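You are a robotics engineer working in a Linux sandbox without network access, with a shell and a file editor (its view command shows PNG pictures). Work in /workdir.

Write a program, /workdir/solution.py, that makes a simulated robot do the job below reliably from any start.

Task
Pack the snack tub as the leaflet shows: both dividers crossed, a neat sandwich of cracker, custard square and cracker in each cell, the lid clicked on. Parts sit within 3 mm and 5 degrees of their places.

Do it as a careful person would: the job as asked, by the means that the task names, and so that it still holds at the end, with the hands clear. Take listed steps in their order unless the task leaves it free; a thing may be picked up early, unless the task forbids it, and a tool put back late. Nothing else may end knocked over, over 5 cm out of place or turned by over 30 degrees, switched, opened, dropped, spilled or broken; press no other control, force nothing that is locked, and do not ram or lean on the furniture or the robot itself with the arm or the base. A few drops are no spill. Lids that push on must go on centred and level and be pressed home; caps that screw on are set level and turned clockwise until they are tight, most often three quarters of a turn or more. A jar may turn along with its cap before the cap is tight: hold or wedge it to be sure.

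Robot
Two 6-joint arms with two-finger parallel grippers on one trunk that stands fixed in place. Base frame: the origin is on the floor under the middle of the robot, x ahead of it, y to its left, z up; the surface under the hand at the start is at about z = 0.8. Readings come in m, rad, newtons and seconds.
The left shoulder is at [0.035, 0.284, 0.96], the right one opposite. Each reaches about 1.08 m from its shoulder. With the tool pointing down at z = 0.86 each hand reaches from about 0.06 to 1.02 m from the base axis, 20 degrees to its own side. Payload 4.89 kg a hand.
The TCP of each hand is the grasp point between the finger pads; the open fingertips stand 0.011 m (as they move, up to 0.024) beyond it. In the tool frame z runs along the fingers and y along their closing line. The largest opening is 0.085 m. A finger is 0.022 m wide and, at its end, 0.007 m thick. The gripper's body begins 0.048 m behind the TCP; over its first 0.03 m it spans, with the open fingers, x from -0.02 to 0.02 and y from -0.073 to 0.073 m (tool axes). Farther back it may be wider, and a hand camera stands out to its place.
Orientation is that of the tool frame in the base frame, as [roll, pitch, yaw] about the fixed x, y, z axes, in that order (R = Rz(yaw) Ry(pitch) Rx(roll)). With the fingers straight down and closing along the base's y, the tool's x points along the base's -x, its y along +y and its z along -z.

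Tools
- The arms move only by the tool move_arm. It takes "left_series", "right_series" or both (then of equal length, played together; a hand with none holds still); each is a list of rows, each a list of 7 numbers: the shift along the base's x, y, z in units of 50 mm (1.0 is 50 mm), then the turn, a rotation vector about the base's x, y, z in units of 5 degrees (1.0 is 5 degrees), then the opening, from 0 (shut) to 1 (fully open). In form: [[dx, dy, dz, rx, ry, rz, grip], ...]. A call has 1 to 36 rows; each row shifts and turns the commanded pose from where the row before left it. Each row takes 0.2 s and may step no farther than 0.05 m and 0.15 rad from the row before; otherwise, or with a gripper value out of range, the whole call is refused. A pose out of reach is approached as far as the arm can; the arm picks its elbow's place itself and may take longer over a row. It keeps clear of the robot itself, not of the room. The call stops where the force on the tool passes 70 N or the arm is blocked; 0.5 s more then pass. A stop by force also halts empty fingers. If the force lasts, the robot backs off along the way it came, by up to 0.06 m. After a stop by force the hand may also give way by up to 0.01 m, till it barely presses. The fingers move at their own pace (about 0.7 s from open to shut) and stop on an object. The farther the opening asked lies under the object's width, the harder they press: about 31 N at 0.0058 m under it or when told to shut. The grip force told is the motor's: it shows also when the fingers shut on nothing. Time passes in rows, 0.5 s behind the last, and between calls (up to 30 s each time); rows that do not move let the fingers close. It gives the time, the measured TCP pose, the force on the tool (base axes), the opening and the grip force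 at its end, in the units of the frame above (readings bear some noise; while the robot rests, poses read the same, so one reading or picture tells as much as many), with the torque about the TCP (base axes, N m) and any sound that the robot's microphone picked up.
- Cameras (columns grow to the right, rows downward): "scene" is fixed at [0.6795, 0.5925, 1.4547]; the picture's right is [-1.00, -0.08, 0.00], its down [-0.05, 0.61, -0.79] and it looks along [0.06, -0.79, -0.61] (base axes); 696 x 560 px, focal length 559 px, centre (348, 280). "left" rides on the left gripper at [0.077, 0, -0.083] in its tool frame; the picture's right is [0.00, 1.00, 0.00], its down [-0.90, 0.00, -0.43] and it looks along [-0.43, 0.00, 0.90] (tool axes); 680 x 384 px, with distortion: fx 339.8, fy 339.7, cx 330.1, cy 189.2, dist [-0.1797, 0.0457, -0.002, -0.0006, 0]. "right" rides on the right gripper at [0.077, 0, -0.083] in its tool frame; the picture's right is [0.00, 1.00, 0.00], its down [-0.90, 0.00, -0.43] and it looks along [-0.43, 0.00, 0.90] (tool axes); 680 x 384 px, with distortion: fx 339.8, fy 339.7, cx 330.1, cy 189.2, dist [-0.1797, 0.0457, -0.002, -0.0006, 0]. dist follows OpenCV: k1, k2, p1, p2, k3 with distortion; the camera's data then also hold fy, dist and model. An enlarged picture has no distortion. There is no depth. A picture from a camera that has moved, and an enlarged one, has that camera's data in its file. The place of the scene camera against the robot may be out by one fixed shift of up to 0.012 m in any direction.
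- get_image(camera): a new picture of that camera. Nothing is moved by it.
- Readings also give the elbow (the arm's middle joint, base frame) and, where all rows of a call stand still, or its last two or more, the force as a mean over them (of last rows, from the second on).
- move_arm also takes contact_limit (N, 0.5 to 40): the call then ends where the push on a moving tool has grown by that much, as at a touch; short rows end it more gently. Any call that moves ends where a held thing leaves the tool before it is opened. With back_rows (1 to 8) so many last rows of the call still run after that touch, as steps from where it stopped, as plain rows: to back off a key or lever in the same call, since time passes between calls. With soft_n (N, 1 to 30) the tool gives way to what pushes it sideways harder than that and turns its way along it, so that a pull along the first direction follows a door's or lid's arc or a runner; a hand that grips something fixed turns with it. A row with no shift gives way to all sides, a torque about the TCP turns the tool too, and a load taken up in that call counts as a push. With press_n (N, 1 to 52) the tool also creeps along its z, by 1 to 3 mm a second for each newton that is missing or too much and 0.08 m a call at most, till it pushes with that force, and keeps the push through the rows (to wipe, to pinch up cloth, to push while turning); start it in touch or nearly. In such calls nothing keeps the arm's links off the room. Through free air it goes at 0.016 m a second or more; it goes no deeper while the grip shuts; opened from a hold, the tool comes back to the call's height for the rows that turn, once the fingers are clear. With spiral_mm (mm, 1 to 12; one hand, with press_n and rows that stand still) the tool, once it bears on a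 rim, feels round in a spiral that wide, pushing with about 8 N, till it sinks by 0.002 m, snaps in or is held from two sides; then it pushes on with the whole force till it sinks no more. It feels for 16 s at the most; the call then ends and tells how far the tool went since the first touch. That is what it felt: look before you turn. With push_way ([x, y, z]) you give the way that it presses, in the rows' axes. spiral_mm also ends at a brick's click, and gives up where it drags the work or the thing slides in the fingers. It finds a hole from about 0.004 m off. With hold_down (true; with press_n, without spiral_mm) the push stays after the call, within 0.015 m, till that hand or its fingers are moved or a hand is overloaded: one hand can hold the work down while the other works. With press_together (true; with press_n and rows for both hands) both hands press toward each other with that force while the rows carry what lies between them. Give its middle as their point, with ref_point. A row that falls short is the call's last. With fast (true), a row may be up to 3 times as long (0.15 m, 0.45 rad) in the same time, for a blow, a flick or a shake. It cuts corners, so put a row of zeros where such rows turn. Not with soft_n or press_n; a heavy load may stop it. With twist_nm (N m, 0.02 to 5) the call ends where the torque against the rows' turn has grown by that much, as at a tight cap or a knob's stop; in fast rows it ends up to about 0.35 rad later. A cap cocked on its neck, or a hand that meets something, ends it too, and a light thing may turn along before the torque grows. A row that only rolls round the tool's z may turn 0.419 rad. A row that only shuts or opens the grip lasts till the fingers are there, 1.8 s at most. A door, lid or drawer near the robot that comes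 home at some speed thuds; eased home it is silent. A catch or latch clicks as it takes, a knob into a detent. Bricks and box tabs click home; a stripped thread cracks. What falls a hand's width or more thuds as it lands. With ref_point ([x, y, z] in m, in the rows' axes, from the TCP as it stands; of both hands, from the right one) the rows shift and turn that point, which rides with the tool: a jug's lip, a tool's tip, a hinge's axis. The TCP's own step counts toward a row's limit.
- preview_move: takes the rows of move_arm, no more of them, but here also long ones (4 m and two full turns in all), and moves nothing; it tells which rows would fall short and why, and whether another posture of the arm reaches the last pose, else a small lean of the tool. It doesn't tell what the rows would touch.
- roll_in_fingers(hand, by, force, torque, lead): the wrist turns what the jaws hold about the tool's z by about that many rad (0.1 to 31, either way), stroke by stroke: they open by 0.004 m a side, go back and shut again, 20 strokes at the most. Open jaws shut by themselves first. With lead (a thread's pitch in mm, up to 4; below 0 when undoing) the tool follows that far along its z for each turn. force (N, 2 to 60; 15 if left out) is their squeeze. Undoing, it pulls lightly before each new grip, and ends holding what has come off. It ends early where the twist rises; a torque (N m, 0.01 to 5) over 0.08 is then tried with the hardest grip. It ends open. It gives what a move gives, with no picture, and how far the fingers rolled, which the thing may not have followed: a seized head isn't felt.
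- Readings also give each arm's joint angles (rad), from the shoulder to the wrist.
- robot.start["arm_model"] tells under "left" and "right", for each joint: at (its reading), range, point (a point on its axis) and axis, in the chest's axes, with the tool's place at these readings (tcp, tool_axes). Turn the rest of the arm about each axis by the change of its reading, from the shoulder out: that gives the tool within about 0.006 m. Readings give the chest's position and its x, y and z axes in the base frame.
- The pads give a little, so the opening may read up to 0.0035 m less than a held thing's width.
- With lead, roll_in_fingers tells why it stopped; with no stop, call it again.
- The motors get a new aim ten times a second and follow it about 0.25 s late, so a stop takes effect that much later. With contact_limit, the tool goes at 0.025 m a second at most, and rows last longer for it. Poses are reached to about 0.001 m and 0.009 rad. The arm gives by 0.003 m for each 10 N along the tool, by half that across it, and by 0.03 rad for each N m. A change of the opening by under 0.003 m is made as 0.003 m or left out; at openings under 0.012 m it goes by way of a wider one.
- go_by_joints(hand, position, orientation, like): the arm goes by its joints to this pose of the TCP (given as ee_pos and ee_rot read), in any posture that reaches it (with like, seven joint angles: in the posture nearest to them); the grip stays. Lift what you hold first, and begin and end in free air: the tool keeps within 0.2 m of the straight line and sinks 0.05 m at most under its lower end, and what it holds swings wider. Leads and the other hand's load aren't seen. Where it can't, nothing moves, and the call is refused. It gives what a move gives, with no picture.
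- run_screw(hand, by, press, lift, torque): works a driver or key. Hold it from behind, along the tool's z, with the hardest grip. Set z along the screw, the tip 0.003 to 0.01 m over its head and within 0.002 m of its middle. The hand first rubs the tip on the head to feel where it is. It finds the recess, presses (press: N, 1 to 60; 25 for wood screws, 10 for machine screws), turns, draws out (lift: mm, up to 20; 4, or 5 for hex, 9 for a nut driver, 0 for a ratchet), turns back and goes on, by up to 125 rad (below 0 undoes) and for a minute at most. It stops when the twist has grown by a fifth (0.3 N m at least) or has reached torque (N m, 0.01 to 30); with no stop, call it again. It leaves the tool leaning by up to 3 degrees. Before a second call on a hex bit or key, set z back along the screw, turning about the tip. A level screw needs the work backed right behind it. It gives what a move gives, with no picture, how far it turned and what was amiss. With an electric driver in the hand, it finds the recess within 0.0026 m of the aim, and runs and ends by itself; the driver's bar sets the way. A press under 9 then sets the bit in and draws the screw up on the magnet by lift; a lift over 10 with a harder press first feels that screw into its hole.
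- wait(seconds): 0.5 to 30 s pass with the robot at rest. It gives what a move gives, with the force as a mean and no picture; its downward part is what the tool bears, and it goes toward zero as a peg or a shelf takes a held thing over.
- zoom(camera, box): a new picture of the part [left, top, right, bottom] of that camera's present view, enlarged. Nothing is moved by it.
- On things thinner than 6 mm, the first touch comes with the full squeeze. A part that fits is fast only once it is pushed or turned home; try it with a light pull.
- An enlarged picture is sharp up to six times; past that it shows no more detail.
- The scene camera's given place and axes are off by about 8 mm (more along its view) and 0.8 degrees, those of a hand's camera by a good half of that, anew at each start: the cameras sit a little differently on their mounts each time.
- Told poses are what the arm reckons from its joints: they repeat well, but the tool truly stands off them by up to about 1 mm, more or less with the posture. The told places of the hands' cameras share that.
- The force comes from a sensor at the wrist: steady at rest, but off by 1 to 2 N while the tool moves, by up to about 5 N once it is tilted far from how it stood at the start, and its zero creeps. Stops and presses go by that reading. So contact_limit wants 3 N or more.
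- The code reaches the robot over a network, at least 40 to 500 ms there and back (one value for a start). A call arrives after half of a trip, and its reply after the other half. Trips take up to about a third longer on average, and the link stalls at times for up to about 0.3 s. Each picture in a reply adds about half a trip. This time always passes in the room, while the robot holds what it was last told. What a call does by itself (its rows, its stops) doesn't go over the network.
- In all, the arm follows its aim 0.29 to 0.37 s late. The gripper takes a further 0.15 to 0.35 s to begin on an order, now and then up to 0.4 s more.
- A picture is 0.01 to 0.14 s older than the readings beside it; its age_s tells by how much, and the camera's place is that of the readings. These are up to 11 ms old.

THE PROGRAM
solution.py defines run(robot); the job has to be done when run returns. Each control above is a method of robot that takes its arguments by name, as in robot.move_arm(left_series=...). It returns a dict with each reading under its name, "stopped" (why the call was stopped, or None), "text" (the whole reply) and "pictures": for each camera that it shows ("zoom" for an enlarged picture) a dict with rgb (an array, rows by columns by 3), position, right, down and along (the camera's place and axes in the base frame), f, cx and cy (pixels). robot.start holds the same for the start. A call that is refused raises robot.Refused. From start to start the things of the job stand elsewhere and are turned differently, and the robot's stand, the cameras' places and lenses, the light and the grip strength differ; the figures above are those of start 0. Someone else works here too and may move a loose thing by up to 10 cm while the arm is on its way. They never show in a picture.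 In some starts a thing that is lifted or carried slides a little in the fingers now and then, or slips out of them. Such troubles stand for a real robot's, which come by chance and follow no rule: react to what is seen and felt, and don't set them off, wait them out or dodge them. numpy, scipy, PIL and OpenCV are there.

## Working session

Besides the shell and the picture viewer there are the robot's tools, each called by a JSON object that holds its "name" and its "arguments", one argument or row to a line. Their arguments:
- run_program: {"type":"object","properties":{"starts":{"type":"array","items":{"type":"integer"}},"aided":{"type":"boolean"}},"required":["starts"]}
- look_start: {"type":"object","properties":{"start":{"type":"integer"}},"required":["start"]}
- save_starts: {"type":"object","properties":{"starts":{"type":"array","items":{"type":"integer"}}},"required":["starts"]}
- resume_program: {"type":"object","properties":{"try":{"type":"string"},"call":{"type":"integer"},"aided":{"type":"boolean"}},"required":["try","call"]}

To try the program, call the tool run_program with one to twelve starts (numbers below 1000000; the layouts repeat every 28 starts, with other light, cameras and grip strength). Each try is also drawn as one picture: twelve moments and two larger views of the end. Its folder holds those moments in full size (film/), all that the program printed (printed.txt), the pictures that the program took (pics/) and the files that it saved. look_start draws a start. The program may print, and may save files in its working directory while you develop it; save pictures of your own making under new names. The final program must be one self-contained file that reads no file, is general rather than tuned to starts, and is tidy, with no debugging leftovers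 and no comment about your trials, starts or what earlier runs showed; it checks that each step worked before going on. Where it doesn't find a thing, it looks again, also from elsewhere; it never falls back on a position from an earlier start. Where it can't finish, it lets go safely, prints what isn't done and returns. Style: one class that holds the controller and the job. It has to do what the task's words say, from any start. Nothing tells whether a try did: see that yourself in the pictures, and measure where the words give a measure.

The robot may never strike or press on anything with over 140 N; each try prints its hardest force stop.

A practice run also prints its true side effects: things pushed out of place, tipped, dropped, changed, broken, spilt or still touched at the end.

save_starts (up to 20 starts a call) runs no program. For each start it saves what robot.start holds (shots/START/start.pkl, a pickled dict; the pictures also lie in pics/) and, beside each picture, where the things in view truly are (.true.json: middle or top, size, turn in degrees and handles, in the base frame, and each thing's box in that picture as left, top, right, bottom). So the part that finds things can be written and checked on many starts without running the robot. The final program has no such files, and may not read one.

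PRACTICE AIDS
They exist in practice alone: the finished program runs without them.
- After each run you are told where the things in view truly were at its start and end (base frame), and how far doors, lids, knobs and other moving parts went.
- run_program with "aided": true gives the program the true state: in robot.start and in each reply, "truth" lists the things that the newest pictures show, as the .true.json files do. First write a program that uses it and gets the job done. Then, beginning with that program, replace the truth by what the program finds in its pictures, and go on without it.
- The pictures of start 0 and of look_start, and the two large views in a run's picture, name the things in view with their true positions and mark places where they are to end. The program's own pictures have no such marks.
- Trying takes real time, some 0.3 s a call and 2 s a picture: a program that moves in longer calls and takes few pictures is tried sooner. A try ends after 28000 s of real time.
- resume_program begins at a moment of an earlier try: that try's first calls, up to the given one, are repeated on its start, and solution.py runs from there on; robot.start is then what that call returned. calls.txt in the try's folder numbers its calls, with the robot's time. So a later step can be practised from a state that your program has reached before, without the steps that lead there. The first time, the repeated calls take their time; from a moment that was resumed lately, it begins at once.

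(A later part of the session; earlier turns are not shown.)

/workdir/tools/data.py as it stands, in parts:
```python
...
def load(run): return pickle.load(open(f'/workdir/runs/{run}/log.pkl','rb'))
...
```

```bash
cd /workdir && cat src/e_job.py
```

```text
# ---------------------------------------------------------------- the robot

PACKER, HELPER = "right", "left"
PARTS = (TUB, LID, CRACKER, CUSTARD, LONG, SHORT)
BENCH = (np.array([0.45, -0.80]), np.array([1.08, 0.45]))
PARKED = {"right": (0.46, -0.50, 1.08), "left": (0.46, 0.50, 1.08)}
OVERVIEW = {"right": [(0.62, -0.10, 0), (0.82, -0.12, 12), (0.82, -0.45, 12), (0.60, -0.45, 0)],
            "left": [(0.62, 0.15, 0), (0.82, 0.15, 12)]}
CALIBRATION_VIEWS = [(0, -25, 0.20, 0), (0, 0, 0.24, 0), (80, -10, 0.22, 0), (40, -15, 0.30, 15),
                     (0, 15, 0.30, 0), (-40, -15, 0.30, -15), (-80, -10, 0.22, 0)]
TRAVEL_Z = 0.885


class SnackPacker:
    """The arms' controller and the packing job.

    All poses are kept as the hand cameras see them. A LookupError means that a thing is not
    where or as it was thought to be and is answered by looking again; a RuntimeError ends the job.
    """

    def __init__(self, robot):
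        self.robot, self.reply = robot, robot.start
        self.hands = {name: SimpleNamespace(aim=self.told_pose(name), error=np.zeros(6), opening=MAX_OPENING,
                                            seat=None, rise=0.0, white=np.ones(3, np.float32), load=None)
                      for name in ARM_BASE}
        self.known = {kind.name: [] for kind in PARTS}
        self.fixtures = []
        self.tub_views = []
        self.packed = []

    # ------------------------------------------------------------ moving

    def told_pose(self, hand):
        rotation = Rotation.from_euler("xyz", self.reply[hand + "_ee_rot"]).as_matrix()
        return pose_of(self.reply[hand + "_ee_pos"], rotation)

    def tool(self, hand):
        """Where the tool stands: its aim and the error that the last picture showed."""
        arm = self.hands[hand]
        return pose_of(arm.aim[:3, 3] + arm.error[:3], small_move(arm.error)[:3, :3] @ arm.aim[:3, :3])

    def play(self, hand, rows, **options):
        """Plays rows of shifts and turns; True if they ran to their end."""
        arm = self.hands[hand]
        for first in range(0, len(rows), 36):
            batch = np.array(rows[first:first + 36])
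            series = np.column_stack([batch[:, :3] / 0.05, np.degrees(batch[:, 3:]) / 5,
                                      np.full(len(batch), arm.opening / MAX_OPENING)])
            self.reply = self.robot.move_arm(**{hand + "_series": series.tolist()}, **options)
            if self.reply["stopped"]:
                arm.aim = self.told_pose(hand)
                return False
            for row in batch:
                arm.aim = pose_of(arm.aim[:3, 3] + row[:3], small_move(row)[:3, :3] @ arm.aim[:3, :3])
        return True

    def glide(self, hand, *poses, step=0.04, **options):
        """Runs the tool along straight lines through the poses; True if it arrived."""
        rows, at = [], self.tool(hand)
        for goal in poses:
            start = at
            spin = Rotation.from_matrix(goal[:3, :3] @ start[:3, :3].T).as_rotvec()
            shift = goal[:3, 3] - start[:3, 3]
            count = int(np.ceil(max(np.linalg.norm(shift) / step, np.linalg.norm(spin) / min(0.13, 5 * step), 1e-6)))
            for share in np.linspace(0, 1, count + 1)[1:]:
                rotation = Rotation.from_rotvec(share * spin).as_matrix() @ start[:3, :3]
                next_pose = drawn_in(hand, pose_of(start[:3, 3] + share * shift, rotation))
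                rows.append([*(next_pose[:3, 3] - at[:3, 3]), *(spin / count)])
                at = next_pose
        return self.play(hand, rows + [np.zeros(6)], **options)

    def move(self, hand, *poses, **options):
        if not self.glide(hand, *poses, **options):
            raise LookupError("the arm was stopped: " + str(self.reply["stopped"]))

    def travel(self, hand, goal, height=TRAVEL_Z, **options):
        """Goes up, over and down; wide turns are made nearer to the robot and never through its back."""
        start = self.tool(hand)
        if gap(start, goal) < 0.01 and abs(tool_yaw(goal) - tool_yaw(start)) < 10:
            return self.move(hand, goal, **options)
        way = [shifted(pose, UP * max(height - pose[2, 3], 0.0)) for pose in (start, goal)]
        swing = tool_yaw(goal) - tool_yaw(start)
        if abs(swing) > 100:
            way.insert(1, pose_of((way[0][:3, 3] + way[1][:3, 3]) / 2 - [0.05, 0, 0], turn("z", swing / 2) @ start[:3, :3]))
        return self.move(hand, *way, goal, **options)

    def set_opening(self, hand, opening):
        """Moves the fingers alone and gives the opening that they came to."""
        self.hands[hand].opening = opening
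        for _ in range(3):
            if self.play(hand, [np.zeros(6)]):
                break
        return self.reply[hand + "_gripper_width"]

    def park(self, hand):
        self.travel(hand, pose_of(PARKED[hand], tool_rotation(0)), 1.05)

    def take_turn(self, hand):
        """Clears the other arm out of this one's way."""
        other = HELPER if hand == PACKER else PACKER
        if np.linalg.norm(self.tool(other)[:3, 3] - PARKED[other]) > 0.02:
            self.park(other)

    # ------------------------------------------------------------ seeing

    def look(self, hand):
        """A new view from the hand. It also renews the tool's error and the pose of what it holds."""
        arm = self.hands[hand]
        picture = self.robot.get_image(camera=hand)["pictures"][hand]
        view = make_view(picture, np.eye(4) if arm.seat is None else arm.seat, arm.rise)
        view.rgb /= arm.white
        tool = view.told @ inverse(CAMERA)
        spin = Rotation.from_matrix(tool[:3, :3] @ arm.aim[:3, :3].T).as_rotvec()
        arm.error = np.concatenate([tool[:3, 3] - arm.aim[:3, 3], spin])
        hide_fingers(view, tool, self.reply[hand + "_gripper_width"], 16 if arm.seat is None else 5)
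        if arm.load:
            self.measure_load(view, tool, arm.load)
        return view

    def measure_load(self, view, tool, load):
        kind = load.kind
        if kind.thin or kind is TUB:
            freedom, shift = np.array([1e-6, 0.002, 1e-6, 1e-6, 1e-6, 0.02]), 0.0
        elif kind is LID:
            freedom, shift = np.array([0.002, 0.005, 0.001, 0.03, 0.003, 0.03]), 0.0
        else:
            freedom, shift = np.array([0.005, 0.002, 0.001, 0.003, 0.03, 0.03]), 0.0
        fit = fit_pose([view], kind, tool @ load.pose, freedom, shift)
        if fit.support < 0.5:
            raise LookupError(f"the {kind.name} isn't in the fingers as it should be")
        load.pose = inverse(tool) @ fit.pose
        hide_part(view, kind, fit.pose)

    def look_at(self, hand, target, distance, yaw=0.0):
        """Looks at a point, leaning out as far as the reach asks."""
        options = [viewpoint(target, yaw, lean, distance) for lean in range(0, 31, 5)]
        self.travel(hand, next((pose for pose in options if reaches(hand, pose)), options[-1]))
        return self.look(hand)

    def scan(self, hand, count=None):
        self.take_turn(hand)
        views = []
        for x, y, lean in OVERVIEW[hand][:count]:
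            self.travel(hand, pose_of([x, y, 1.08], tool_rotation(0, lean)))
            views.append(self.look(hand))
        return views

    def calibrate(self, hand):
        """Finds the camera's white point and seat, and the table's height, from views of the crackers."""
        arm = self.hands[hand]
        for count in (2, None):
            arm.white = np.ones(3, np.float32)
            views = self.scan(hand, count)
            arm.white = table_colour(views)
            for view in views:
                view.rgb /= arm.white
            crackers = [pose[:3, 3] for _, pose in propose(views, CRACKER, CRACKER.top, *BENCH, least=0.5)]
            if len(crackers) < 4:
                continue
            middle = np.mean(sorted(crackers, key=lambda spot: np.linalg.norm(spot - ARM_BASE[hand]))[:4], 0)
            middle[2] = CRACKER.top
            views = []
            for yaw, lean, distance, roll in CALIBRATION_VIEWS:
                self.travel(hand, viewpoint(middle, yaw, lean, distance, roll))
                views.append(self.look(hand))
            solved = solve_seat(views, middle)
            heights = solved.points[abs(solved.points[:, 2] - CRACKER.top) < 0.006, 2] if solved else []
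            if len(heights) > 15:
                arm.seat, arm.rise = solved.seat, CRACKER.top - np.median(heights)
                return
        raise RuntimeError(f"the {hand} camera could not be calibrated")

    def survey(self):
        """Looks over the whole bench and lists what lies on it."""
        views = self.scan(HELPER) + self.scan(PACKER)
        for kind in PARTS:
            self.known[kind.name] = []
            self.notice(views, kind, *BENCH)
            if kind is TUB and self.known[TUB.name]:
                for view in views:
                    hide_part(view, TUB, self.tub, 4)
        if not self.fixtures:
            self.find_fixtures(views)

    def find_fixtures(self, views):
        """The board by its colour; the rack and the stand by what they carry."""
        def box_round(kind, points):
            (x, y), size, yaw = cv2.minAreaRect(np.float32(points))
            return kind, flat_pose(x, y, TABLE_Z + kind.size[2] / 2, yaw + 90 * (size[1] > size[0]))

        grid = plane_grid(*BENCH, 0.002, BOARD.top)
        blue = (mosaic(views, [likeness(view, BOARD) for view in views], grid)[0] > 0.6).astype(np.uint8)
        blue = cv2.morphologyEx(blue, cv2.MORPH_OPEN, np.ones((3, 3)))
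        count, labels, stats, _ = cv2.connectedComponentsWithStats(cv2.dilate(blue, np.ones((15, 15))))
        if count > 1:
            largest = labels == 1 + stats[1:, cv2.CC_STAT_AREA].argmax()
            self.fixtures.append(box_round(BOARD, grid[largest & (blue > 0)][:, :2]))
        racked = [pose for pose in self.known[CRACKER.name] if abs(pose[2, 3] - CRACKER.top + 0.003) < 0.007]
        if racked:
            self.fixtures.append(box_round(RACK, np.concatenate([footprint(CRACKER, pose) for pose in racked])))
        dividers = self.known[LONG.name] + self.known[SHORT.name]
        if dividers:
            x, y = np.mean([pose[:2, 3] for pose in dividers], 0)
            self.fixtures.append((STAND, flat_pose(x, y, TABLE_Z + STAND.size[2] / 2, yaw_of(dividers[0]))))

    def notice(self, views, kind, low, high):
        """Renews the list of loose parts of one kind from what the views show of an area."""
        packed = [self.tub @ place for other, place in self.packed if other is kind]
        found = [pose for _, pose in detect(views, kind, low, high) if all(gap(pose, p) > 0.015 for p in packed)]

        def should_show(pose):
            inside = (pose[:2, 3] > low + 0.01).all() and (pose[:2, 3] < high - 0.01).all()
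            return inside and any(in_sight(view, kind, pose) > 0.9 for view in views)

        unseen = [pose for pose in self.known[kind.name]
                  if not should_show(pose) and all(gap(pose, other) > 0.04 for other in found)]
        self.known[kind.name] = (found + unseen)[:kind.count - len(packed)]
        return found[:kind.count - len(packed)]

    def locate(self, hand, kind, guess):
        """Measures the part nearest to a guessed pose from two close views; looks farther if need be."""
        near = 0.19 if kind.size[0] < 0.1 else 0.23
        for distance in (near, near, 0.33, near):
            target = guess[:3, 3]
            heading = np.degrees(np.arctan2(*(target - ARM_BASE[hand])[1::-1]))
            first = self.look_at(hand, target, distance, heading - 25)
            views = [first, self.look_at(hand, target, distance, heading + 25)]
            if kind.thin:
                for view in views:
                    hide_part(view, TUB, self.tub, 4)
            found = self.notice(views, kind, target[:2] - 0.13, target[:2] + 0.13)
            if found:
                pose = min(found, key=lambda pose: gap(pose, guess))
                if gap(pose, guess) < 0.03 and distance == near:
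                    if kind is TUB:
                        self.tub_views = views
                    return pose, views
                guess = pose
        raise LookupError(f"no {kind.name} is where one was seen")

    @property
    def tub(self):
        if not self.known[TUB.name]:
            raise LookupError("the tub is not in sight")
        return self.known[TUB.name][0]

    def track_tub(self, hand, view):
        """Checks the tub in a view and finds it anew if it was moved. True if it stayed."""
        fit = fit_pose([view], TUB, self.tub, TRACKED)
        if fit.support > 0.6 and gap(fit.pose, self.tub) < 0.001:
            self.known[TUB.name] = [fit_pose(self.tub_views + [view], TUB, self.tub, LEVEL).pose]
            return True
        self.locate(hand, TUB, self.tub)
        return False

    def obstacles(self, but):
        """All that stands on the table, except what is at the given pose."""
        loose = [(kind, pose) for kind in PARTS for pose in self.known[kind.name] if gap(pose, but) > 0.01]
        return loose + self.fixtures

    # ------------------------------------------------------------ handling

    def choose_grasp(self, hand, kind, pose, goal):
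        """The best grasp that reaches both the part and its goal, with the part's turn for it."""
        obstacles = [(other, at) for other, at in self.obstacles(pose) if gap(at, pose) < 0.3]
        options = []
        for hold in grasps(kind):
            ends = [end for end in turns_of(goal, 180) if reaches(hand, self.hover(kind, end) @ hold.tool)]
            for start in turns_of(pose, kind.period):
                tool = start @ hold.tool
                if not ends or not reaches(hand, shifted(tool, 0.012 * UP)):
                    continue
                swing = min(abs(tool_yaw(end @ hold.tool) - tool_yaw(tool)) for end in ends)
                tight = max(0.006 - finger_clearance(tool, hold.ready, obstacles), 0.0)
                cost = hold.cost + swing / 200 + 1000 * tight
                if kind.thin:
                    cost += 0.6 * (tool[:2, 0] @ (self.tub - pose)[:2, 3] < 0)
                options.append((cost, hold, start))
        return min(options, key=lambda option: option[0])[1:] if options else None

    def hover(self, kind, goal):
        """Where a part waits over its goal: clear of the rim if that goal is in the tub."""
        if kind is not TUB and flat_gap(kind, goal, TUB, self.tub) < 0:
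            return over_rim(kind, goal)
        return shifted(goal, 0.008 * UP)

    def pick(self, hand, kind, pose, views, hold):
        """Takes a measured part, checking on the way down that it is still there."""
        arm = self.hands[hand]
        freedom = FREE if kind.period == 90.0 else LEVEL
        arm.opening = hold.ready
        for height in (0.035, 0.006 + kind.size[2] / 2 if kind.period == 90.0 else 0.020):
            self.travel(hand, shifted(pose @ hold.tool, height * UP), step=0.04 if height > 0.03 else 0.008)
            view = self.look(hand)
            if fit_pose([view], kind, pose, TRACKED * [3, 3, 1, 1, 1, 3]).support < 0.55:
                raise LookupError(f"the {kind.name} has moved")
            views = views + [view]
            pose = fit_pose(views, kind, pose, freedom).pose
        tool = pose @ hold.tool
        self.move(hand, shifted(tool, self.tool(hand)[2, 3] * UP - tool[2, 3] * UP))
        self.move(hand, tool, step=0.003, contact_limit=5)
        width = self.set_opening(hand, hold.squeeze)
        if abs(width - hold.width + 0.001) > 0.004:
            raise LookupError(f"the fingers closed to {width * 1000:.0f} mm on the {kind.name}")
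        centred = inverse(hold.tool)
        centred[[0, 2], 3] = (inverse(self.tool(hand)) @ pose)[[0, 2], 3]
        arm.load = SimpleNamespace(kind=kind, pose=centred, hold=hold)
        if kind is not TUB:
            self.known[kind.name] = [other for other in self.known[kind.name] if gap(other, pose) > 0.02]
        self.move(hand, shifted(self.tool(hand), (0.006 if kind is TUB else 0.014) * UP), step=0.005)
        self.look(hand)

    def tool_for(self, hand, goal):
        """The tool pose that sets the held part at the goal, or at its half turn if that is handier."""
        load, yaw = self.hands[hand].load, tool_yaw(self.tool(hand))
        tools = [end @ inverse(load.pose) for end in turns_of(goal, 180)]
        rise = self.hover(load.kind, goal)[:3, 3] - goal[:3, 3]

        def cost(tool):
            excess = max(span(hand, tool[:3, 3] + rise, tool[:3, :3]) - LONGEST_SPAN, 0.0)
            return abs(tool_yaw(tool) - yaw) + 1e5 * excess + 1e4 * (abs(tool_yaw(tool)) > WIDEST_YAW + 5)

        return min(tools, key=cost)

    def carry(self, hand, goal):
        """Brings the held part over its goal, no higher than what is in its way asks."""
        load = self.hands[hand].load
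        kind, start = load.kind, self.tool(hand) @ load.pose
        tool = self.tool_for(hand, goal)
        swing = tool_yaw(tool) - tool_yaw(self.tool(hand))
        way = [flat_pose(*(start[:3, 3] + share * (goal - start)[:3, 3]), yaw_of(start) + share * swing)
               for share in np.linspace(0, 1, 12)]
        tops = [at[2, 3] + (0.022 if other is LID else other.size[2] / 2 + 0.003 * (other is CUSTARD))
                for other, at in self.obstacles(start)
                if any(flat_gap(kind, pose, other, at) < (0.004 if kind is TUB else 0.03) for pose in way)]
        height = max(tops + [TABLE_Z]) + (0.006 if kind is TUB else 0.02 if kind.thin else 0.012) + self.tool(hand)[2, 3] - underside(kind, start)
        self.travel(hand, shifted(tool, self.hover(kind, goal)[:3, 3] - goal[:3, 3]), height, step=0.025)

    def line_up(self, hand, place, tolerance, rise=None):
        """Holds the part over its place in the tub till a view shows the two in line."""
        load = self.hands[hand].load
        corners = box_corners(-load.kind.size / 2, load.kind.size / 2)
        for attempt in range(8):
            view = self.look(hand)
            if rise is None and not self.track_tub(hand, view):
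                self.carry(hand, self.tub @ place)
                continue
            goal = self.tub @ place
            above = (self.hover(load.kind, goal) - goal)[2, 3] if rise is None else rise
            tool = shifted(self.tool_for(hand, goal), above * UP)
            miss = abs(apply(tool @ load.pose, corners) - apply(self.tool(hand) @ load.pose, corners))[:, :2].max()
            if miss < tolerance * (1 + attempt / 4):
                return
            self.move(hand, tool, step=0.005)
        raise LookupError(f"the {load.kind.name} doesn't come into line with the tub")

    def push(self, hand):
        """The upward force on the tool and the torque about it, as a mean at rest."""
        return np.array([self.reply[hand + "_wrist_force"][2], *self.reply[hand + "_torque"]])

    def sink(self, hand, depth, force, step=0.001):
        """Feels its way down step by step; gives the push that it met, or None after the full depth."""
        still = [np.zeros(6)] * 4
        self.play(hand, still)
        free = self.push(hand)
        count = max(int(np.ceil(depth / step)), 1)
        for _ in range(count):
            arrived = self.play(hand, [np.array([0, 0, -depth / count, 0, 0, 0])] + still)
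            if not arrived or (self.push(hand) - free)[0] > force:
                return self.push(hand) - free
        return None

    def release(self, hand):
        """Lets go and lifts the fingers straight out."""
        arm = self.hands[hand]
        opening, arm.load = arm.load.hold.release, None
        self.set_opening(hand, opening)
        tool = self.tool(hand)
        self.move(hand, shifted(tool, 0.012 * UP), step=0.004)
        self.move(hand, shifted(tool, max(TRAVEL_Z - tool[2, 3], 0.03) * UP), step=0.012)

    def set_down(self, hand, goal):
        """Puts the held part on the table or the rack."""
        kind = self.hands[hand].load.kind
        self.carry(hand, goal)
        self.look(hand)
        self.glide(hand, self.tool_for(hand, goal), step=0.002, contact_limit=4)
        self.release(hand)
        self.known[kind.name] = [goal] + self.known[kind.name][:kind.count - 1]

    # ------------------------------------------------------------ the job

    def make_tub_reachable(self):
        """Shifts and turns the tub, if need be, to a free spot where the arm gets to all its cells."""
        tub, views = self.locate(PACKER, TUB, self.tub)
        obstacles = self.obstacles(tub)
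        ground = cv2.convexHull(np.float32(np.concatenate([footprint(kind, pose) for kind, pose in obstacles + [(TUB, tub)]])))
        shifts = plane_grid((-0.2, -0.2), (0.2, 0.2), 0.005, 0.0).reshape(-1, 3)
        spots = []
        for angle in range(-90, 90, 5):
            turned = tub @ flat_pose(0, 0, 0, angle)
            costs = packing_effort(PACKER, turned, shifts) + 0.7 + 8 * np.linalg.norm(shifts, axis=1) + abs(angle) / 150
            spots += [(cost, turned, shift) for cost, shift in zip(costs, shifts) if np.isfinite(cost)]
        staying = packing_effort(PACKER, tub, np.zeros((1, 3)))[0]
        for cost, turned, shift in sorted(spots, key=lambda spot: spot[0]):
            if cost > staying:
                return
            goal = shifted(turned, shift)
            if all(cv2.pointPolygonTest(ground, tuple(corner), True) > -0.01 for corner in footprint(TUB, goal)) \
                    and all(flat_gap(TUB, goal, kind, pose) > (0.016 if kind is CUSTARD else 0.008)
                            for kind, pose in obstacles if gap(goal, pose) < 0.13 + kind.size[0]):
                choice = self.choose_grasp(PACKER, TUB, tub, goal)
                if choice:
                    self.pick(PACKER, TUB, choice[1], views, choice[0])
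                    self.set_down(PACKER, goal)
                    self.locate(PACKER, TUB, goal)
                    return
        if not np.isfinite(staying):
            raise RuntimeError("the tub can't be brought within reach")

    def hand_across(self, kind, guess):
        """The helping arm moves a part that is out of the packing arm's reach onto the rack."""
        self.take_turn(HELPER)
        pose, views = self.locate(HELPER, kind, guess)
        others = [(other, at) for other, at in self.obstacles(pose) if other is not RACK]
        for rack in [at for other, at in self.fixtures if other is RACK]:
            rack = max(turns_of(rack, 180), key=lambda at: at[1, 0])
            height = (RACK.size[2] + kind.size[2]) / 2
            if kind is LID:
                spots = [flat_pose(along, 0, height, 0) for along in (0.0, -0.03, 0.03, -0.06, 0.06)]
            else:
                spots = [flat_pose(x, y, height, 90) for x in (-0.045, -0.135, 0.045) for y in (0.035, -0.035)]
            for goal in [rack @ spot for spot in spots]:
                if all(flat_gap(kind, goal, other, at) > 0.004 for other, at in others):
                    choice = self.choose_grasp(HELPER, kind, pose, goal)
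                    if choice:
                        self.pick(HELPER, kind, choice[1], views, choice[0])
                        self.set_down(HELPER, goal)
                        return
        raise RuntimeError(f"the {kind.name} is out of reach")

    def fetch(self, kind, place):
        """Gets a part of this kind into the packing hand."""
        for _ in range(3):
            if not self.known[kind.name]:
                raise LookupError(f"no {kind.name} is in sight")
            guess = min(self.known[kind.name], key=lambda pose: np.linalg.norm(pose[:3, 3] - ARM_BASE[PACKER]))
            if self.choose_grasp(PACKER, kind, guess, self.tub @ place):
                self.take_turn(PACKER)
                guess, views = self.locate(PACKER, kind, guess)
                choice = self.choose_grasp(PACKER, kind, guess, self.tub @ place)
                if choice:
                    return self.pick(PACKER, kind, choice[1], views, choice[0])
            self.hand_across(kind, guess)
        raise LookupError(f"the {kind.name} stays out of reach")

    def height_over(self, hand, place):
        return (self.tool(hand) @ self.hands[hand].load.pose - self.tub @ place)[2, 3]

    def insert_divider(self, kind, place):
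        self.carry(PACKER, self.tub @ place)
        along = [0.0, 0.0007, -0.0007, 0.0014, -0.0014, 0.0022, -0.0022]
        for x in along:
            self.line_up(PACKER, place @ flat_pose(x, 0, 0, 0), 0.0004)
            push = self.sink(PACKER, self.height_over(PACKER, place) - 0.024, 1.2)
            print(kind.name, "rim", x, push, round(self.height_over(PACKER, place), 4))
            if push is None:
                break
            self.move(PACKER, shifted(self.tool(PACKER), 0.006 * UP), step=0.003)
        else:
            raise RuntimeError("rim")
        for y in along:
            self.line_up(PACKER, place @ flat_pose(x, y, 0, 0), 0.0005, 0.024)
            push = self.sink(PACKER, 0.028, 1.5)
            print(kind.name, "ribs", y, push, round(self.height_over(PACKER, place), 4))
            if self.height_over(PACKER, place) < 0.003:
                break
            self.move(PACKER, shifted(self.tool(PACKER), (0.024 - self.height_over(PACKER, place)) * UP), step=0.003)
        else:
            raise RuntimeError("ribs")
        self.release(PACKER)
        _, views = self.locate(PACKER, TUB, self.tub)
        fit = fit_pose(views, kind, self.tub @ place, FREE * [1, 1, 1, 1e-5, 1, 1])
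        print("  in tub", (inverse(self.tub @ place) @ fit.pose)[:3, 3].round(4), fit.support)

    def lay_food(self, kind, place):
        self.carry(PACKER, self.tub @ place)
        self.line_up(PACKER, place, 0.0007)
        self.move(PACKER, shifted(self.tool(PACKER), (0.008 - self.height_over(PACKER, place)) * UP), step=0.004, contact_limit=5)
        self.look(PACKER)
        goal = self.tool_for(PACKER, self.tub @ place)
        self.move(PACKER, shifted(goal, 0.0005 * UP), step=0.002, contact_limit=4)
        before = self.tub
        self.release(PACKER)
        _, views = self.locate(PACKER, TUB, self.tub)
        fit = fit_pose(views, kind, self.tub @ place, FREE)
        off = inverse(self.tub @ place) @ fit.pose
        print(kind.name, place[:2, 3], "off", (off[:3, 3] * 1e3).round(1), round(yaw_of(off), 1), round(fit.support, 2),
              "tub moved", ((inverse(before) @ self.tub)[:2, 3] * 1e3).round(1))

    def close_lid(self, kind, place):
        self.carry(PACKER, self.tub @ place)
        self.line_up(PACKER, place, 0.0005)
        while (left := self.height_over(PACKER, place)) > -0.015 and self.reply["right_wrist_force"][2] < 35:
            self.move(PACKER, shifted(self.tool(PACKER), -0.002 * UP))
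            print("  left %.1f" % (left * 1e3 - 2), self.reply["right_wrist_force"][2], self.reply["right_ee_pos"][2],
                  [line for line in self.reply["text"].splitlines() if "sound" in line or "click" in line])
        self.look(PACKER)
        self.release(PACKER)
        self.look(PACKER)

    def run(self):
        for hand in (PACKER, HELPER):
            self.calibrate(hand)
        self.survey()
        self.make_tub_reachable()
        for kind, place in STEPS:
            self.fetch(kind, place)
            (self.insert_divider if kind.thin else self.close_lid if kind is LID else self.lay_food)(kind, place)
            self.packed.append((kind, place))
        self.park(PACKER)


def run(robot):
    SnackPacker(robot).run()
```

```bash
cd /workdir && ls runs && cat runs/011_start1/printed.txt | tail -40 && python3 tools/dbg.py 011_start1 fits 0 400 | tail -90; cat tools/data.py
```

```text
002_start1
004_start1
005_start1
006_start1
007_start0
007_start10
007_start11
007_start13
007_start15
007_start17
007_start19
007_start2
007_start22
007_start25
008_start0
009_start0
010_start0
011_start1
long divider rim 0.0 None 0.024
long divider ribs 0.0 [ 2.7  -0.16  0.    0.06] -0.001
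  in tub [-0.0002  0.0003 -0.001 ] 1.0
short divider rim 0.0 None 0.024
short divider ribs 0.0 [ 2.3   0.04 -0.08  0.  ] 0.0145
short divider ribs 0.0007 [ 2.2  -0.06 -0.07  0.  ] 0.0214
short divider ribs -0.0007 [ 2.3   0.11 -0.05  0.02] 0.0142
short divider ribs 0.0014 [2.6 0.  0.  0. ] 0.0217
short divider ribs -0.0014 [ 1.6  -0.03  0.02  0.03] 0.0144
short divider ribs 0.0022 [ 1.8   0.01 -0.17  0.01] 0.0214
short divider ribs -0.0022 [ 2.1  -0.1  -0.17 -0.02] 0.0214
  File "solution.py", line 1188, in run
  File "solution.py", line 1148, in run
  File "solution.py", line 1142, in run
  File "solution.py", line 1103, in insert_divider
RuntimeError: ribs
82 IMG pick/_look
      pick long divider sup 0.97 seen 0.74 [ 0.8616 -0.2596  0.823 ] -76.13 err [-0.4  0.4 -0. ] y-0 t0/0
      pick long divider sup 0.93 seen 0.88 [ 0.8615 -0.2596  0.823 ] -76.20 err [-0.5  0.4 -0. ] y-0 t0/0
87 IMG pick/_look
      measure_load long divider sup 1.00 seen 0.23 [ 0.8611 -0.2596  0.8372] -75.88 err [-0.9  0.4  0.2] y0 t0/0
89 IMG line_up/_look
      measure_load long divider sup 0.95 seen 0.23 [ 0.8006 -0.0191  0.8663] -90.66 err [-0.4 -0.1  0.3] y0 t0/1
      track_tub tub sup 0.72 seen 0.58 [ 0.7997 -0.0202  0.823 ] 89.26 err [-1.3 -0.2 -0. ] y0 t0/0
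      track_tub tub sup 0.91 seen 0.72 [ 0.8003 -0.0196  0.823 ] 89.15 err [-0.7  0.4 -0. ] y0 t0/0
91 IMG line_up/_look
      measure_load long divider sup 0.95 seen 0.23 [ 0.8005 -0.0199  0.8659] -90.64 err [-0.5  0.1 -0.1] y0 t0/0
      track_tub tub sup 0.71 seen 0.59 [ 0.7997 -0.0201  0.823 ] 89.21 err [-1.3 -0.1 -0. ] y0 t0/0
      track_tub tub sup 0.94 seen 0.72 [ 0.8003 -0.0196  0.823 ] 89.17 err [-0.7  0.4 -0. ] y0 t0/0
93 IMG line_up/_look
      measure_load long divider sup 0.95 seen 0.23 [ 0.8003 -0.0199  0.8659] -91.08 err [-0.7  0.1 -0.1] y-0 t0/0
      track_tub tub sup 0.72 seen 0.58 [ 0.7997 -0.0202  0.823 ] 89.27 err [-1.3 -0.2 -0. ] y0 t0/0
      track_tub tub sup 0.92 seen 0.71 [ 0.8003 -0.0196  0.823 ] 89.14 err [-0.7  0.4 -0. ] y0 t0/0
119 IMG line_up/_look
      measure_load long divider sup 0.95 seen 0.23 [ 0.8006 -0.0202  0.8419] -91.07 err [-0.4 -0.2 -0.1] y-0 t0/0
121 IMG line_up/_look
      measure_load long divider sup 0.95 seen 0.23 [ 0.8004 -0.0187  0.8426] -91.05 err [-0.6  0.3 -0.4] y-0 t0/1
123 IMG line_up/_look
      measure_load long divider sup 0.95 seen 0.23 [ 0.8    -0.0196  0.8429] -90.55 err [-0.   0.4 -0.1] y0 t0/0
125 IMG line_up/_look
      measure_load long divider sup 0.95 seen 0.23 [ 0.8005 -0.0199  0.8426] -91.07 err [-0.5  0.1 -0.4] y-0 t0/1
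156 IMG look_at/_look
158 IMG look_at/_look
      detect tub sup 1.00 seen 0.78 [ 0.8005 -0.0194  0.823 ] 89.15 err [-0.5  0.6 -0. ] y0 t0/0
      insert_divider long divider sup 1.00 seen 0.81 [ 0.8002 -0.0196  0.8176] 89.10 err [ 0.2  0.4 -1.4] y0 t0/0
160 IMG look_at/_look
162 IMG look_at/_look
      detect short divider sup 0.97 seen 0.97 [ 0.8067 -0.2733  0.823 ] 104.02 err [-0.3 -0.3 -0. ] y0 t0/0
164 IMG pick/_look
      pick short divider sup 0.82 seen 1.00 [ 0.8069 -0.2726  0.823 ] -76.02 err [-0.1  0.4  0. ] y-0 t0/0
      pick short divider sup 0.91 seen 0.97 [ 0.8069 -0.2732  0.823 ] -76.03 err [-0.1 -0.2 -0. ] y-0 t0/0
166 IMG pick/_look
      pick short divider sup 0.85 seen 0.91 [ 0.8067 -0.272   0.823 ] -75.95 err [-0.3  1.  -0. ] y0 t0/0
      pick short divider sup 0.89 seen 0.96 [ 0.8069 -0.2732  0.823 ] -76.03 err [-0.1 -0.2 -0. ] y-0 t0/0
171 IMG pick/_look
      measure_load short divider sup 1.00 seen 0.21 [ 0.8075 -0.2732  0.8374] -75.90 err [-0.5 -0.2  0.4] y0 t0/0
173 IMG line_up/_look
      measure_load short divider sup 1.00 seen 0.21 [ 0.8008 -0.0197  0.866 ] -0.99 err [-0.2  0.3  0. ] y0 t0/0
      track_tub tub sup 0.97 seen 0.75 [ 0.8005 -0.0193  0.823 ] 89.25 err [-0.5  0.7 -0. ] y0 t0/0
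      track_tub tub sup 0.98 seen 0.77 [ 0.8005 -0.0194  0.823 ] 89.16 err [-0.5  0.6 -0. ] y0 t0/0
175 IMG line_up/_look
      measure_load short divider sup 1.00 seen 0.21 [ 0.8005 -0.0193  0.8655] -0.50 err [-0.5  0.7 -0.5] y0 t0/0
      track_tub tub sup 0.67 seen 0.75 [ 0.8002 -0.02    0.823 ] 89.18 err [-0.8 -0.  -0. ] y0 t0/0
      track_tub tub sup 0.88 seen 0.77 [ 0.8003 -0.0194  0.823 ] 89.24 err [-0.7  0.6 -0. ] y0 t0/0
200 IMG line_up/_look
      measure_load short divider sup 0.94 seen 0.21 [ 0.8007 -0.0191  0.8435] -0.43 err [-0.3  0.9  0.5] y1 t0/0
202 IMG line_up/_look
      measure_load short divider sup 0.94 seen 0.21 [ 0.7995 -0.0196  0.8423] -0.93 err [-0.5  0.4  0.3] y0 t0/0
204 IMG line_up/_look
      measure_load short divider sup 0.94 seen 0.21 [ 0.8006 -0.0195  0.8421] -0.93 err [-0.4  0.5  0.1] y0 t0/0
216 IMG line_up/_look
      measure_load short divider sup 0.94 seen 0.21 [ 0.8001 -0.0195  0.8424] -0.93 err [-0.9  0.5  0.4] y0 t0/0
218 IMG line_up/_look
      measure_load short divider sup 0.94 seen 0.21 [ 0.801  -0.0199  0.8427] -0.45 err [-1.   0.1  0.7] y1 t0/0
220 IMG line_up/_look
      measure_load short divider sup 0.94 seen 0.21 [ 0.8001 -0.0202  0.843 ] -0.93 err [-0.9  0.8 -0. ] y0 t0/0
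226 IMG line_up/_look
      measure_load short divider sup 0.94 seen 0.21 [ 0.7999 -0.0201  0.8422] -0.91 err [-1.1  0.9  0.2] y0 t0/0
228 IMG line_up/_look
      measure_load short divider sup 0.94 seen 0.21 [ 0.8005 -0.0192  0.8429] -0.91 err [-0.5  0.8 -0.1] y0 t0/0
230 IMG line_up/_look
      measure_load short divider sup 0.94 seen 0.21 [ 0.8005 -0.0193  0.8428] -0.43 err [-0.5  0.7 -0.2] y1 t0/0
232 IMG line_up/_look
      measure_load short divider sup 0.88 seen 0.21 [ 0.8001 -0.0178  0.842 ] -0.97 err [-0.9  0.2 -0. ] y0 t0/0
234 IMG line_up/_look
      measure_load short divider sup 0.94 seen 0.21 [ 0.8003 -0.0191  0.8428] -0.90 err [-0.7  0.9 -0.2] y0 t0/0
247 IMG line_up/_look
      measure_load short divider sup 0.94 seen 0.21 [ 0.7999 -0.0193  0.8421] -0.92 err [-0.1  0.7  0.1] y0 t0/0
249 IMG line_up/_look
      measure_load short divider sup 0.94 seen 0.21 [ 0.8001 -0.0206  0.8432] -0.42 err [-0.9  0.4  0.2] y1 t0/0
251 IMG line_up/_look
      measure_load short divider sup 0.88 seen 0.21 [ 0.8004 -0.0206  0.8423] -0.86 err [-0.6  0.4  0.3] y0 t0/0
256 IMG line_up/_look
      measure_load short divider sup 0.94 seen 0.21 [ 0.8004 -0.0206  0.842 ] -0.90 err [-0.6  0.4  0. ] y0 t0/0
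258 IMG line_up/_look
      measure_load short divider sup 0.94 seen 0.21 [ 0.8003 -0.0183  0.843 ] -0.89 err [-0.7  0.7 -0. ] y0 t0/0
271 IMG line_up/_look
      measure_load short divider sup 0.94 seen 0.21 [ 0.7999 -0.0184  0.8424] -0.92 err [-0.1  0.6  0.4] y0 t0/0
273 IMG line_up/_look
      measure_load short divider sup 0.94 seen 0.21 [ 0.8014 -0.0213  0.8432] -0.46 err [-0.6  0.7  0.2] y1 t0/0
275 IMG line_up/_look
      measure_load short divider sup 0.94 seen 0.21 [ 0.7996 -0.0217  0.842 ] -0.97 err [-0.4  0.3 -0. ] y0 t0/0
280 IMG line_up/_look
      measure_load short divider sup 0.94 seen 0.21 [ 0.7997 -0.0217  0.8426] -0.94 err [-0.3  0.3 -0.4] y0 t0/0
282 IMG line_up/_look
      measure_load short divider sup 0.94 seen 0.21 [ 0.8    -0.0174  0.843 ] -0.93 err [-1.   0.6 -0. ] y0 t0/0
import pickle,numpy as np,glob
from PIL import Image,ImageDraw
np.set_printoptions(precision=4,suppress=True,linewidth=200)
STARTS=[0,2,10,11,13,15,17,19,22,25]
def load(run): return pickle.load(open(f'/workdir/runs/{run}/log.pkl','rb'))
def shots(log,tag=None,hand=None):
    out=[]
    for i,e in enumerate(log):
        if e['call']=='get_image' and (tag is None or e['tag']==tag) and (hand is None or e['args']['camera']==hand):
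            out.append(dict(pic=e['reply']['pictures'][e['args']['camera']],hand=e['args']['camera'],truth=e['reply'].get('truth'),prev=log[i-1]['reply'],tag=e['tag'],i=i))
    return out
def sheet(ims,out,cols=3,scale=1.0,labels=None):
    ims=[Image.fromarray(np.clip(i,0,255).astype(np.uint8)).convert('RGB') for i in ims]
    ims=[i.resize((int(i.width*scale),int(i.height*scale)),Image.LANCZOS) for i in ims]
    w=max(i.width for i in ims);h=max(i.height for i in ims)
    W=Image.new('RGB',(w*cols,h*((len(ims)+cols-1)//cols)))
    for k,i in enumerate(ims):
        if labels is not None: ImageDraw.Draw(i).text((3,3),str(labels[k]),fill=(255,255,0))
        W.paste(i,((k%cols)*w,(k//cols)*h))
    W.save('/workdir/view/'+out)
def libs(*names):
    import os
    return ''.join(open(f).read() for f in sorted(glob.glob('/workdir/src/*.py')) if os.path.basename(f)[0] in names)
def prep(G,L,seats,s,tag=None,hand=None):
    a=np.arctan2(0.4303,0.9027)
    MOUNT=G['pose_of']([0.077,0,-0.083],np.array([[0,1,0],[-np.cos(a),0,-np.sin(a)],[-np.sin(a),0,np.cos(a)]]).T)
    out=[]
    for h in ('right','left'):
        S=shots(L,None,h); V=[]
        for x in S:
            v=G['make_view'](x['pic'],seats[s,h]); v.tool=v.told@G['inverse'](MOUNT); G['hide_fingers'](v,v.tool,0.085,5); v.tag=x['tag']; v.truth=x['truth']; v.hand=h; V.append(v)
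        w=G['table_colour']([v for v in V if v.tag=='survey'])
        for v in V: v.rgb/=w
        out+=V
    return [v for v in out if tag in (None,v.tag) and hand in (None,v.hand)]
def draw(G,view,fits,scale=1,box=None):
    import cv2
    im=np.clip(view.rgb,0,255)*(0.7+0.3*view.clear[...,None]); im=cv2.resize(im.astype(np.uint8),None,fx=scale,fy=scale,interpolation=cv2.INTER_CUBIC)
    for kind,pose in fits:
        e=G['find_edges'](view,kind,pose,0.0007)
        for p,q,f,vis,o in zip(G['project'](view,e.points),G['project'](view,e.points+e.normals*e.offset[:,None]),e.found,e.visible,e.offset):
            c=tuple(((p+.5)*scale-.5).round().astype(int).tolist())
            cv2.circle(im,c,1,(255,0,0) if f and abs(o)<max(0.0007,e.pixel) else (0,0,255) if vis else (0,0,0),-1)
    if box is not None: im=im[int(box[1]*scale):int(box[3]*scale),int(box[0]*scale):int(box[2]*scale)]
    return im
```

```bash
cd /workdir && python3 tools/dbg.py 011_start1 list 172 236 | grep -v measure_load | cut -c1-150; python3 - <<'E'
import sys; sys.path.insert(0,'/workdir/tools')
from data import *
L=load('011_start1'); print(L[212]['reply']['text'][:1500])
E
```

```text
172 carry/travel/move 15 [ 0.781  -0.0196  0.8909] F [-0.4, 0.8, -0.3] w 2.8 15.7N 
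173 IMG line_up/_look
      track_tub tub sup 0.97 seen 0.75 [ 0.8005 -0.0193  0.823 ] 89.25 err [-0.5  0.7 -0. ] y0 t0/0
      track_tub tub sup 0.98 seen 0.77 [ 0.8005 -0.0194  0.823 ] 89.16 err [-0.5  0.6 -0. ] y0 t0/0
174 insert_divider/line_up/move 2 [ 0.781  -0.0195  0.8908] F [-0.2, 0.4, 0.0] w 2.8 16.1N 
175 IMG line_up/_look
      track_tub tub sup 0.67 seen 0.75 [ 0.8002 -0.02    0.823 ] 89.18 err [-0.8 -0.  -0. ] y0 t0/0
      track_tub tub sup 0.88 seen 0.77 [ 0.8003 -0.0194  0.823 ] 89.24 err [-0.7  0.6 -0. ] y0 t0/0
176 run/insert_divider/sink 4 [ 0.781  -0.0196  0.8908] F [-0.2, 0.5, 0.1] w 2.8 15.6N 
177 run/insert_divider/sink 5 [ 0.781  -0.0192  0.8901] F [-0.3, 0.3, -0.1] w 2.8 16.0N 
178 run/insert_divider/sink 5 [ 0.781  -0.0196  0.8889] F [-0.8, 0.3, 0.1] w 2.8 16.1N 
179 run/insert_divider/sink 5 [ 0.781  -0.0194  0.8878] F [-0.6, 0.0, -0.4] w 2.8 16.3N 
180 run/insert_divider/sink 5 [ 0.781  -0.0194  0.887 ] F [-0.4, 0.8, -0.2] w 2.8 15.8N 
181 run/insert_divider/sink 5 [ 0.7809 -0.0195  0.8858] F [-0.2, 0.3, -1.0] w 2.8 16.4N 
182 run/insert_divider/sink 5 [ 0.781  -0.0194  0.8849] F [-0.3, 0.2, -0.1] w 2.8 16.7N 
183 run/insert_divider/sink 5 [ 0.7809 -0.0194  0.884 ] F [-0.2, 0.2, -0.1] w 2.8 15.5N 
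184 run/insert_divider/sink 5 [ 0.7809 -0.0195  0.8828] F [-0.3, 0.4, 0.0] w 2.8 16.1N 
185 run/insert_divider/sink 5 [ 0.7813 -0.0196  0.8818] F [-0.3, 1.1, 0.3] w 2.8 16.4N 
186 run/insert_divider/sink 5 [ 0.7811 -0.0195  0.8806] F [-0.3, 0.7, 0.5] w 2.8 16.0N 
187 run/insert_divider/sink 5 [ 0.7811 -0.0193  0.8799] F [-0.3, 0.3, 0.4] w 2.8 16.2N 
188 run/insert_divider/sink 5 [ 0.7811 -0.0193  0.8788] F [-0.6, 0.2, 0.2] w 2.8 16.3N 
189 run/insert_divider/sink 5 [ 0.7811 -0.0194  0.8777] F [-0.5, 0.2, 0.6] w 2.8 15.2N 
190 run/insert_divider/sink 5 [ 0.7809 -0.0194  0.8767] F [-0.8, 0.2, 0.4] w 2.8 16.2N 
191 run/insert_divider/sink 5 [ 0.7809 -0.0194  0.8767] F [-0.8, 0.6, 0.2] w 2.8 15.9N 
192 run/insert_divider/sink 5 [ 0.7811 -0.0193  0.8749] F [-0.4, 0.5, 0.5] w 2.8 16.0N 
193 run/insert_divider/sink 5 [ 0.7812 -0.0194  0.8739] F [0.3, 0.6, 0.7] w 2.8 16.6N 
194 run/insert_divider/sink 5 [ 0.781  -0.0194  0.8729] F [-0.6, 0.8, 0.4] w 2.8 16.0N 
195 run/insert_divider/sink 5 [ 0.781  -0.0193  0.872 ] F [-0.5, 0.5, 0.9] w 2.8 16.1N 
196 run/insert_divider/sink 5 [ 0.781  -0.0194  0.8707] F [-0.7, 0.8, 0.7] w 2.8 16.0N 
197 run/insert_divider/sink 5 [ 0.7808 -0.0194  0.8697] F [-0.9, 0.8, 0.5] w 2.8 16.3N 
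198 run/insert_divider/sink 5 [ 0.7808 -0.0193  0.8686] F [-0.9, 0.5, 0.4] w 2.8 16.4N 
199 run/insert_divider/sink 5 [ 0.7808 -0.0193  0.8686] F [-1.2, 0.7, 0.1] w 2.8 16.0N 
200 IMG line_up/_look
201 insert_divider/line_up/move 2 [ 0.7799 -0.0193  0.8672] F [-0.4, 0.9, 0.5] w 2.8 16.8N 
202 IMG line_up/_look
203 insert_divider/line_up/move 2 [ 0.7809 -0.0193  0.8673] F [-0.4, 1.0, 0.4] w 2.8 16.6N 
204 IMG line_up/_look
205 run/insert_divider/sink 4 [ 0.7809 -0.0193  0.8674] F [-0.4, 0.9, 0.3] w 2.8 16.1N 
206 run/insert_divider/sink 5 [ 0.781  -0.0193  0.8664] F [-0.7, 1.0, 0.4] w 2.8 15.8N 
207 run/insert_divider/sink 5 [ 0.7809 -0.0192  0.8652] F [-0.9, 1.0, 0.7] w 2.8 15.9N 
208 run/insert_divider/sink 5 [ 0.7809 -0.0192  0.8642] F [-0.3, 1.2, 0.6] w 2.8 16.2N 
209 run/insert_divider/sink 5 [ 0.7808 -0.0192  0.8632] F [-0.2, 1.0, 0.2] w 2.8 15.9N 
210 run/insert_divider/sink 5 [ 0.7808 -0.019   0.8622] F [0.0, 0.9, 0.2] w 2.8 16.3N 
211 run/insert_divider/sink 5 [ 0.7808 -0.0192  0.8612] F [0.4, 0.6, 0.5] w 2.8 16.2N 
212 run/insert_divider/sink 5 [ 0.7807 -0.0191  0.8603] F [0.0, 0.6, 0.3] w 2.8 16.3N 
213 run/insert_divider/sink 5 [ 0.7809 -0.0193  0.859 ] F [-0.6, 0.6, 0.3] w 2.8 16.1N 
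214 run/insert_divider/sink 5 [ 0.7809 -0.0193  0.8589] F [-0.8, 0.6, 2.6] w 2.8 16.1N 
215 run/insert_divider/move 5 [ 0.7806 -0.0195  0.8679] F [-0.2, 0.1, -0.1] w 2.8 15.5N 
216 IMG line_up/_look
217 insert_divider/line_up/move 2 [ 0.7815 -0.0199  0.8678] F [-0.8, 0.5, 0.4] w 2.8 15.7N 
218 IMG line_up/_look
219 insert_divider/line_up/move 2 [ 0.7804 -0.0199  0.8676] F [0.1, 0.4, 1.1] w 2.8 16.5N 
220 IMG line_up/_look
221 run/insert_divider/sink 4 [ 0.7803 -0.0199  0.8676] F [0.1, 0.3, 1.1] w 2.8 15.8N 
222 run/insert_divider/sink 5 [ 0.7802 -0.0201  0.8669] F [-0.2, 0.8, 1.0] w 2.8 16.4N 
223 run/insert_divider/sink 5 [ 0.7803 -0.0199  0.8662] F [-0.6, 0.3, 1.9] w 2.8 16.2N 
224 run/insert_divider/sink 5 [ 0.7803 -0.0198  0.8662] F [-0.6, 0.6, 3.3] w 2.8 16.1N 
225 run/insert_divider/move 2 [ 0.7802 -0.0199  0.8671] F [-0.6, 0.2, 0.4] w 2.8 16.2N 
226 IMG line_up/_look
227 insert_divider/line_up/move 2 [ 0.7807 -0.0191  0.8681] F [0.0, 0.2, 0.1] w 2.8 15.9N 
228 IMG line_up/_look
229 insert_divider/line_up/move 2 [ 0.7807 -0.0191  0.8681] F [-0.4, 0.1, 0.0] w 2.8 16.3N 
230 IMG line_up/_look
231 insert_divider/line_up/move 2 [ 0.7804 -0.0178  0.867 ] F [-0.9, -0.6, -0.2] w 2.8 16.0N 
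232 IMG line_up/_look
233 insert_divider/line_up/move 2 [ 0.7806 -0.0193  0.8681] F [-1.0, 1.2, 0.0] w 2.8 16.3N 
234 IMG line_up/_look
235 run/insert_divider/sink 4 [ 0.7807 -0.0192  0.8681] F [-0.9, 1.1, 0.2] w 2.8 16.3N 
time_s: 363.1
left_ee_pos: [0.4591, 0.4994, 1.0794]
left_ee_rot: [3.138, 0.002, 3.136]
left_wrist_force: [0.5, 0.4, 0.8]
left_mean force: [0.51, 0.39, 0.58]
left_torque: [-0.08, 0.05, 0.0]
left_gripper_width: 0.0853
left_gripper_force: 0.1
left_joint angles: [-0.531, -0.25, 0.0, 1.95, 1.703, 1.573, -0.534]
left_elbow: [-0.0271, 0.3609, 1.372]
right_ee_pos: [0.7807, -0.0191, 0.8603]
right_ee_rot: [-3.14, -0.002, 3.122]
right_wrist_force: [0.0, 0.6, 0.3]
right_mean force: [-0.15, 0.63, 0.41]
right_torque: [-0.07, -0.01, 0.01]
right_gripper_width: 0.0028
right_gripper_force: 16.3
right_joint angles: [0.344, 0.923, 0.0, 0.941, 1.864, 1.573, 0.363]
right_elbow: [0.377, -0.2989, 1.2159]
right joints allow a turn about the tool's z of: [2.618, -3.316]
chest position: [-0.0001, 0.0, 0.9599]
chest axes: [[1.0, 0.0, 0.0], [0.0, 1.0, 0.0], [0.0, 0.0, 1.0]]
```

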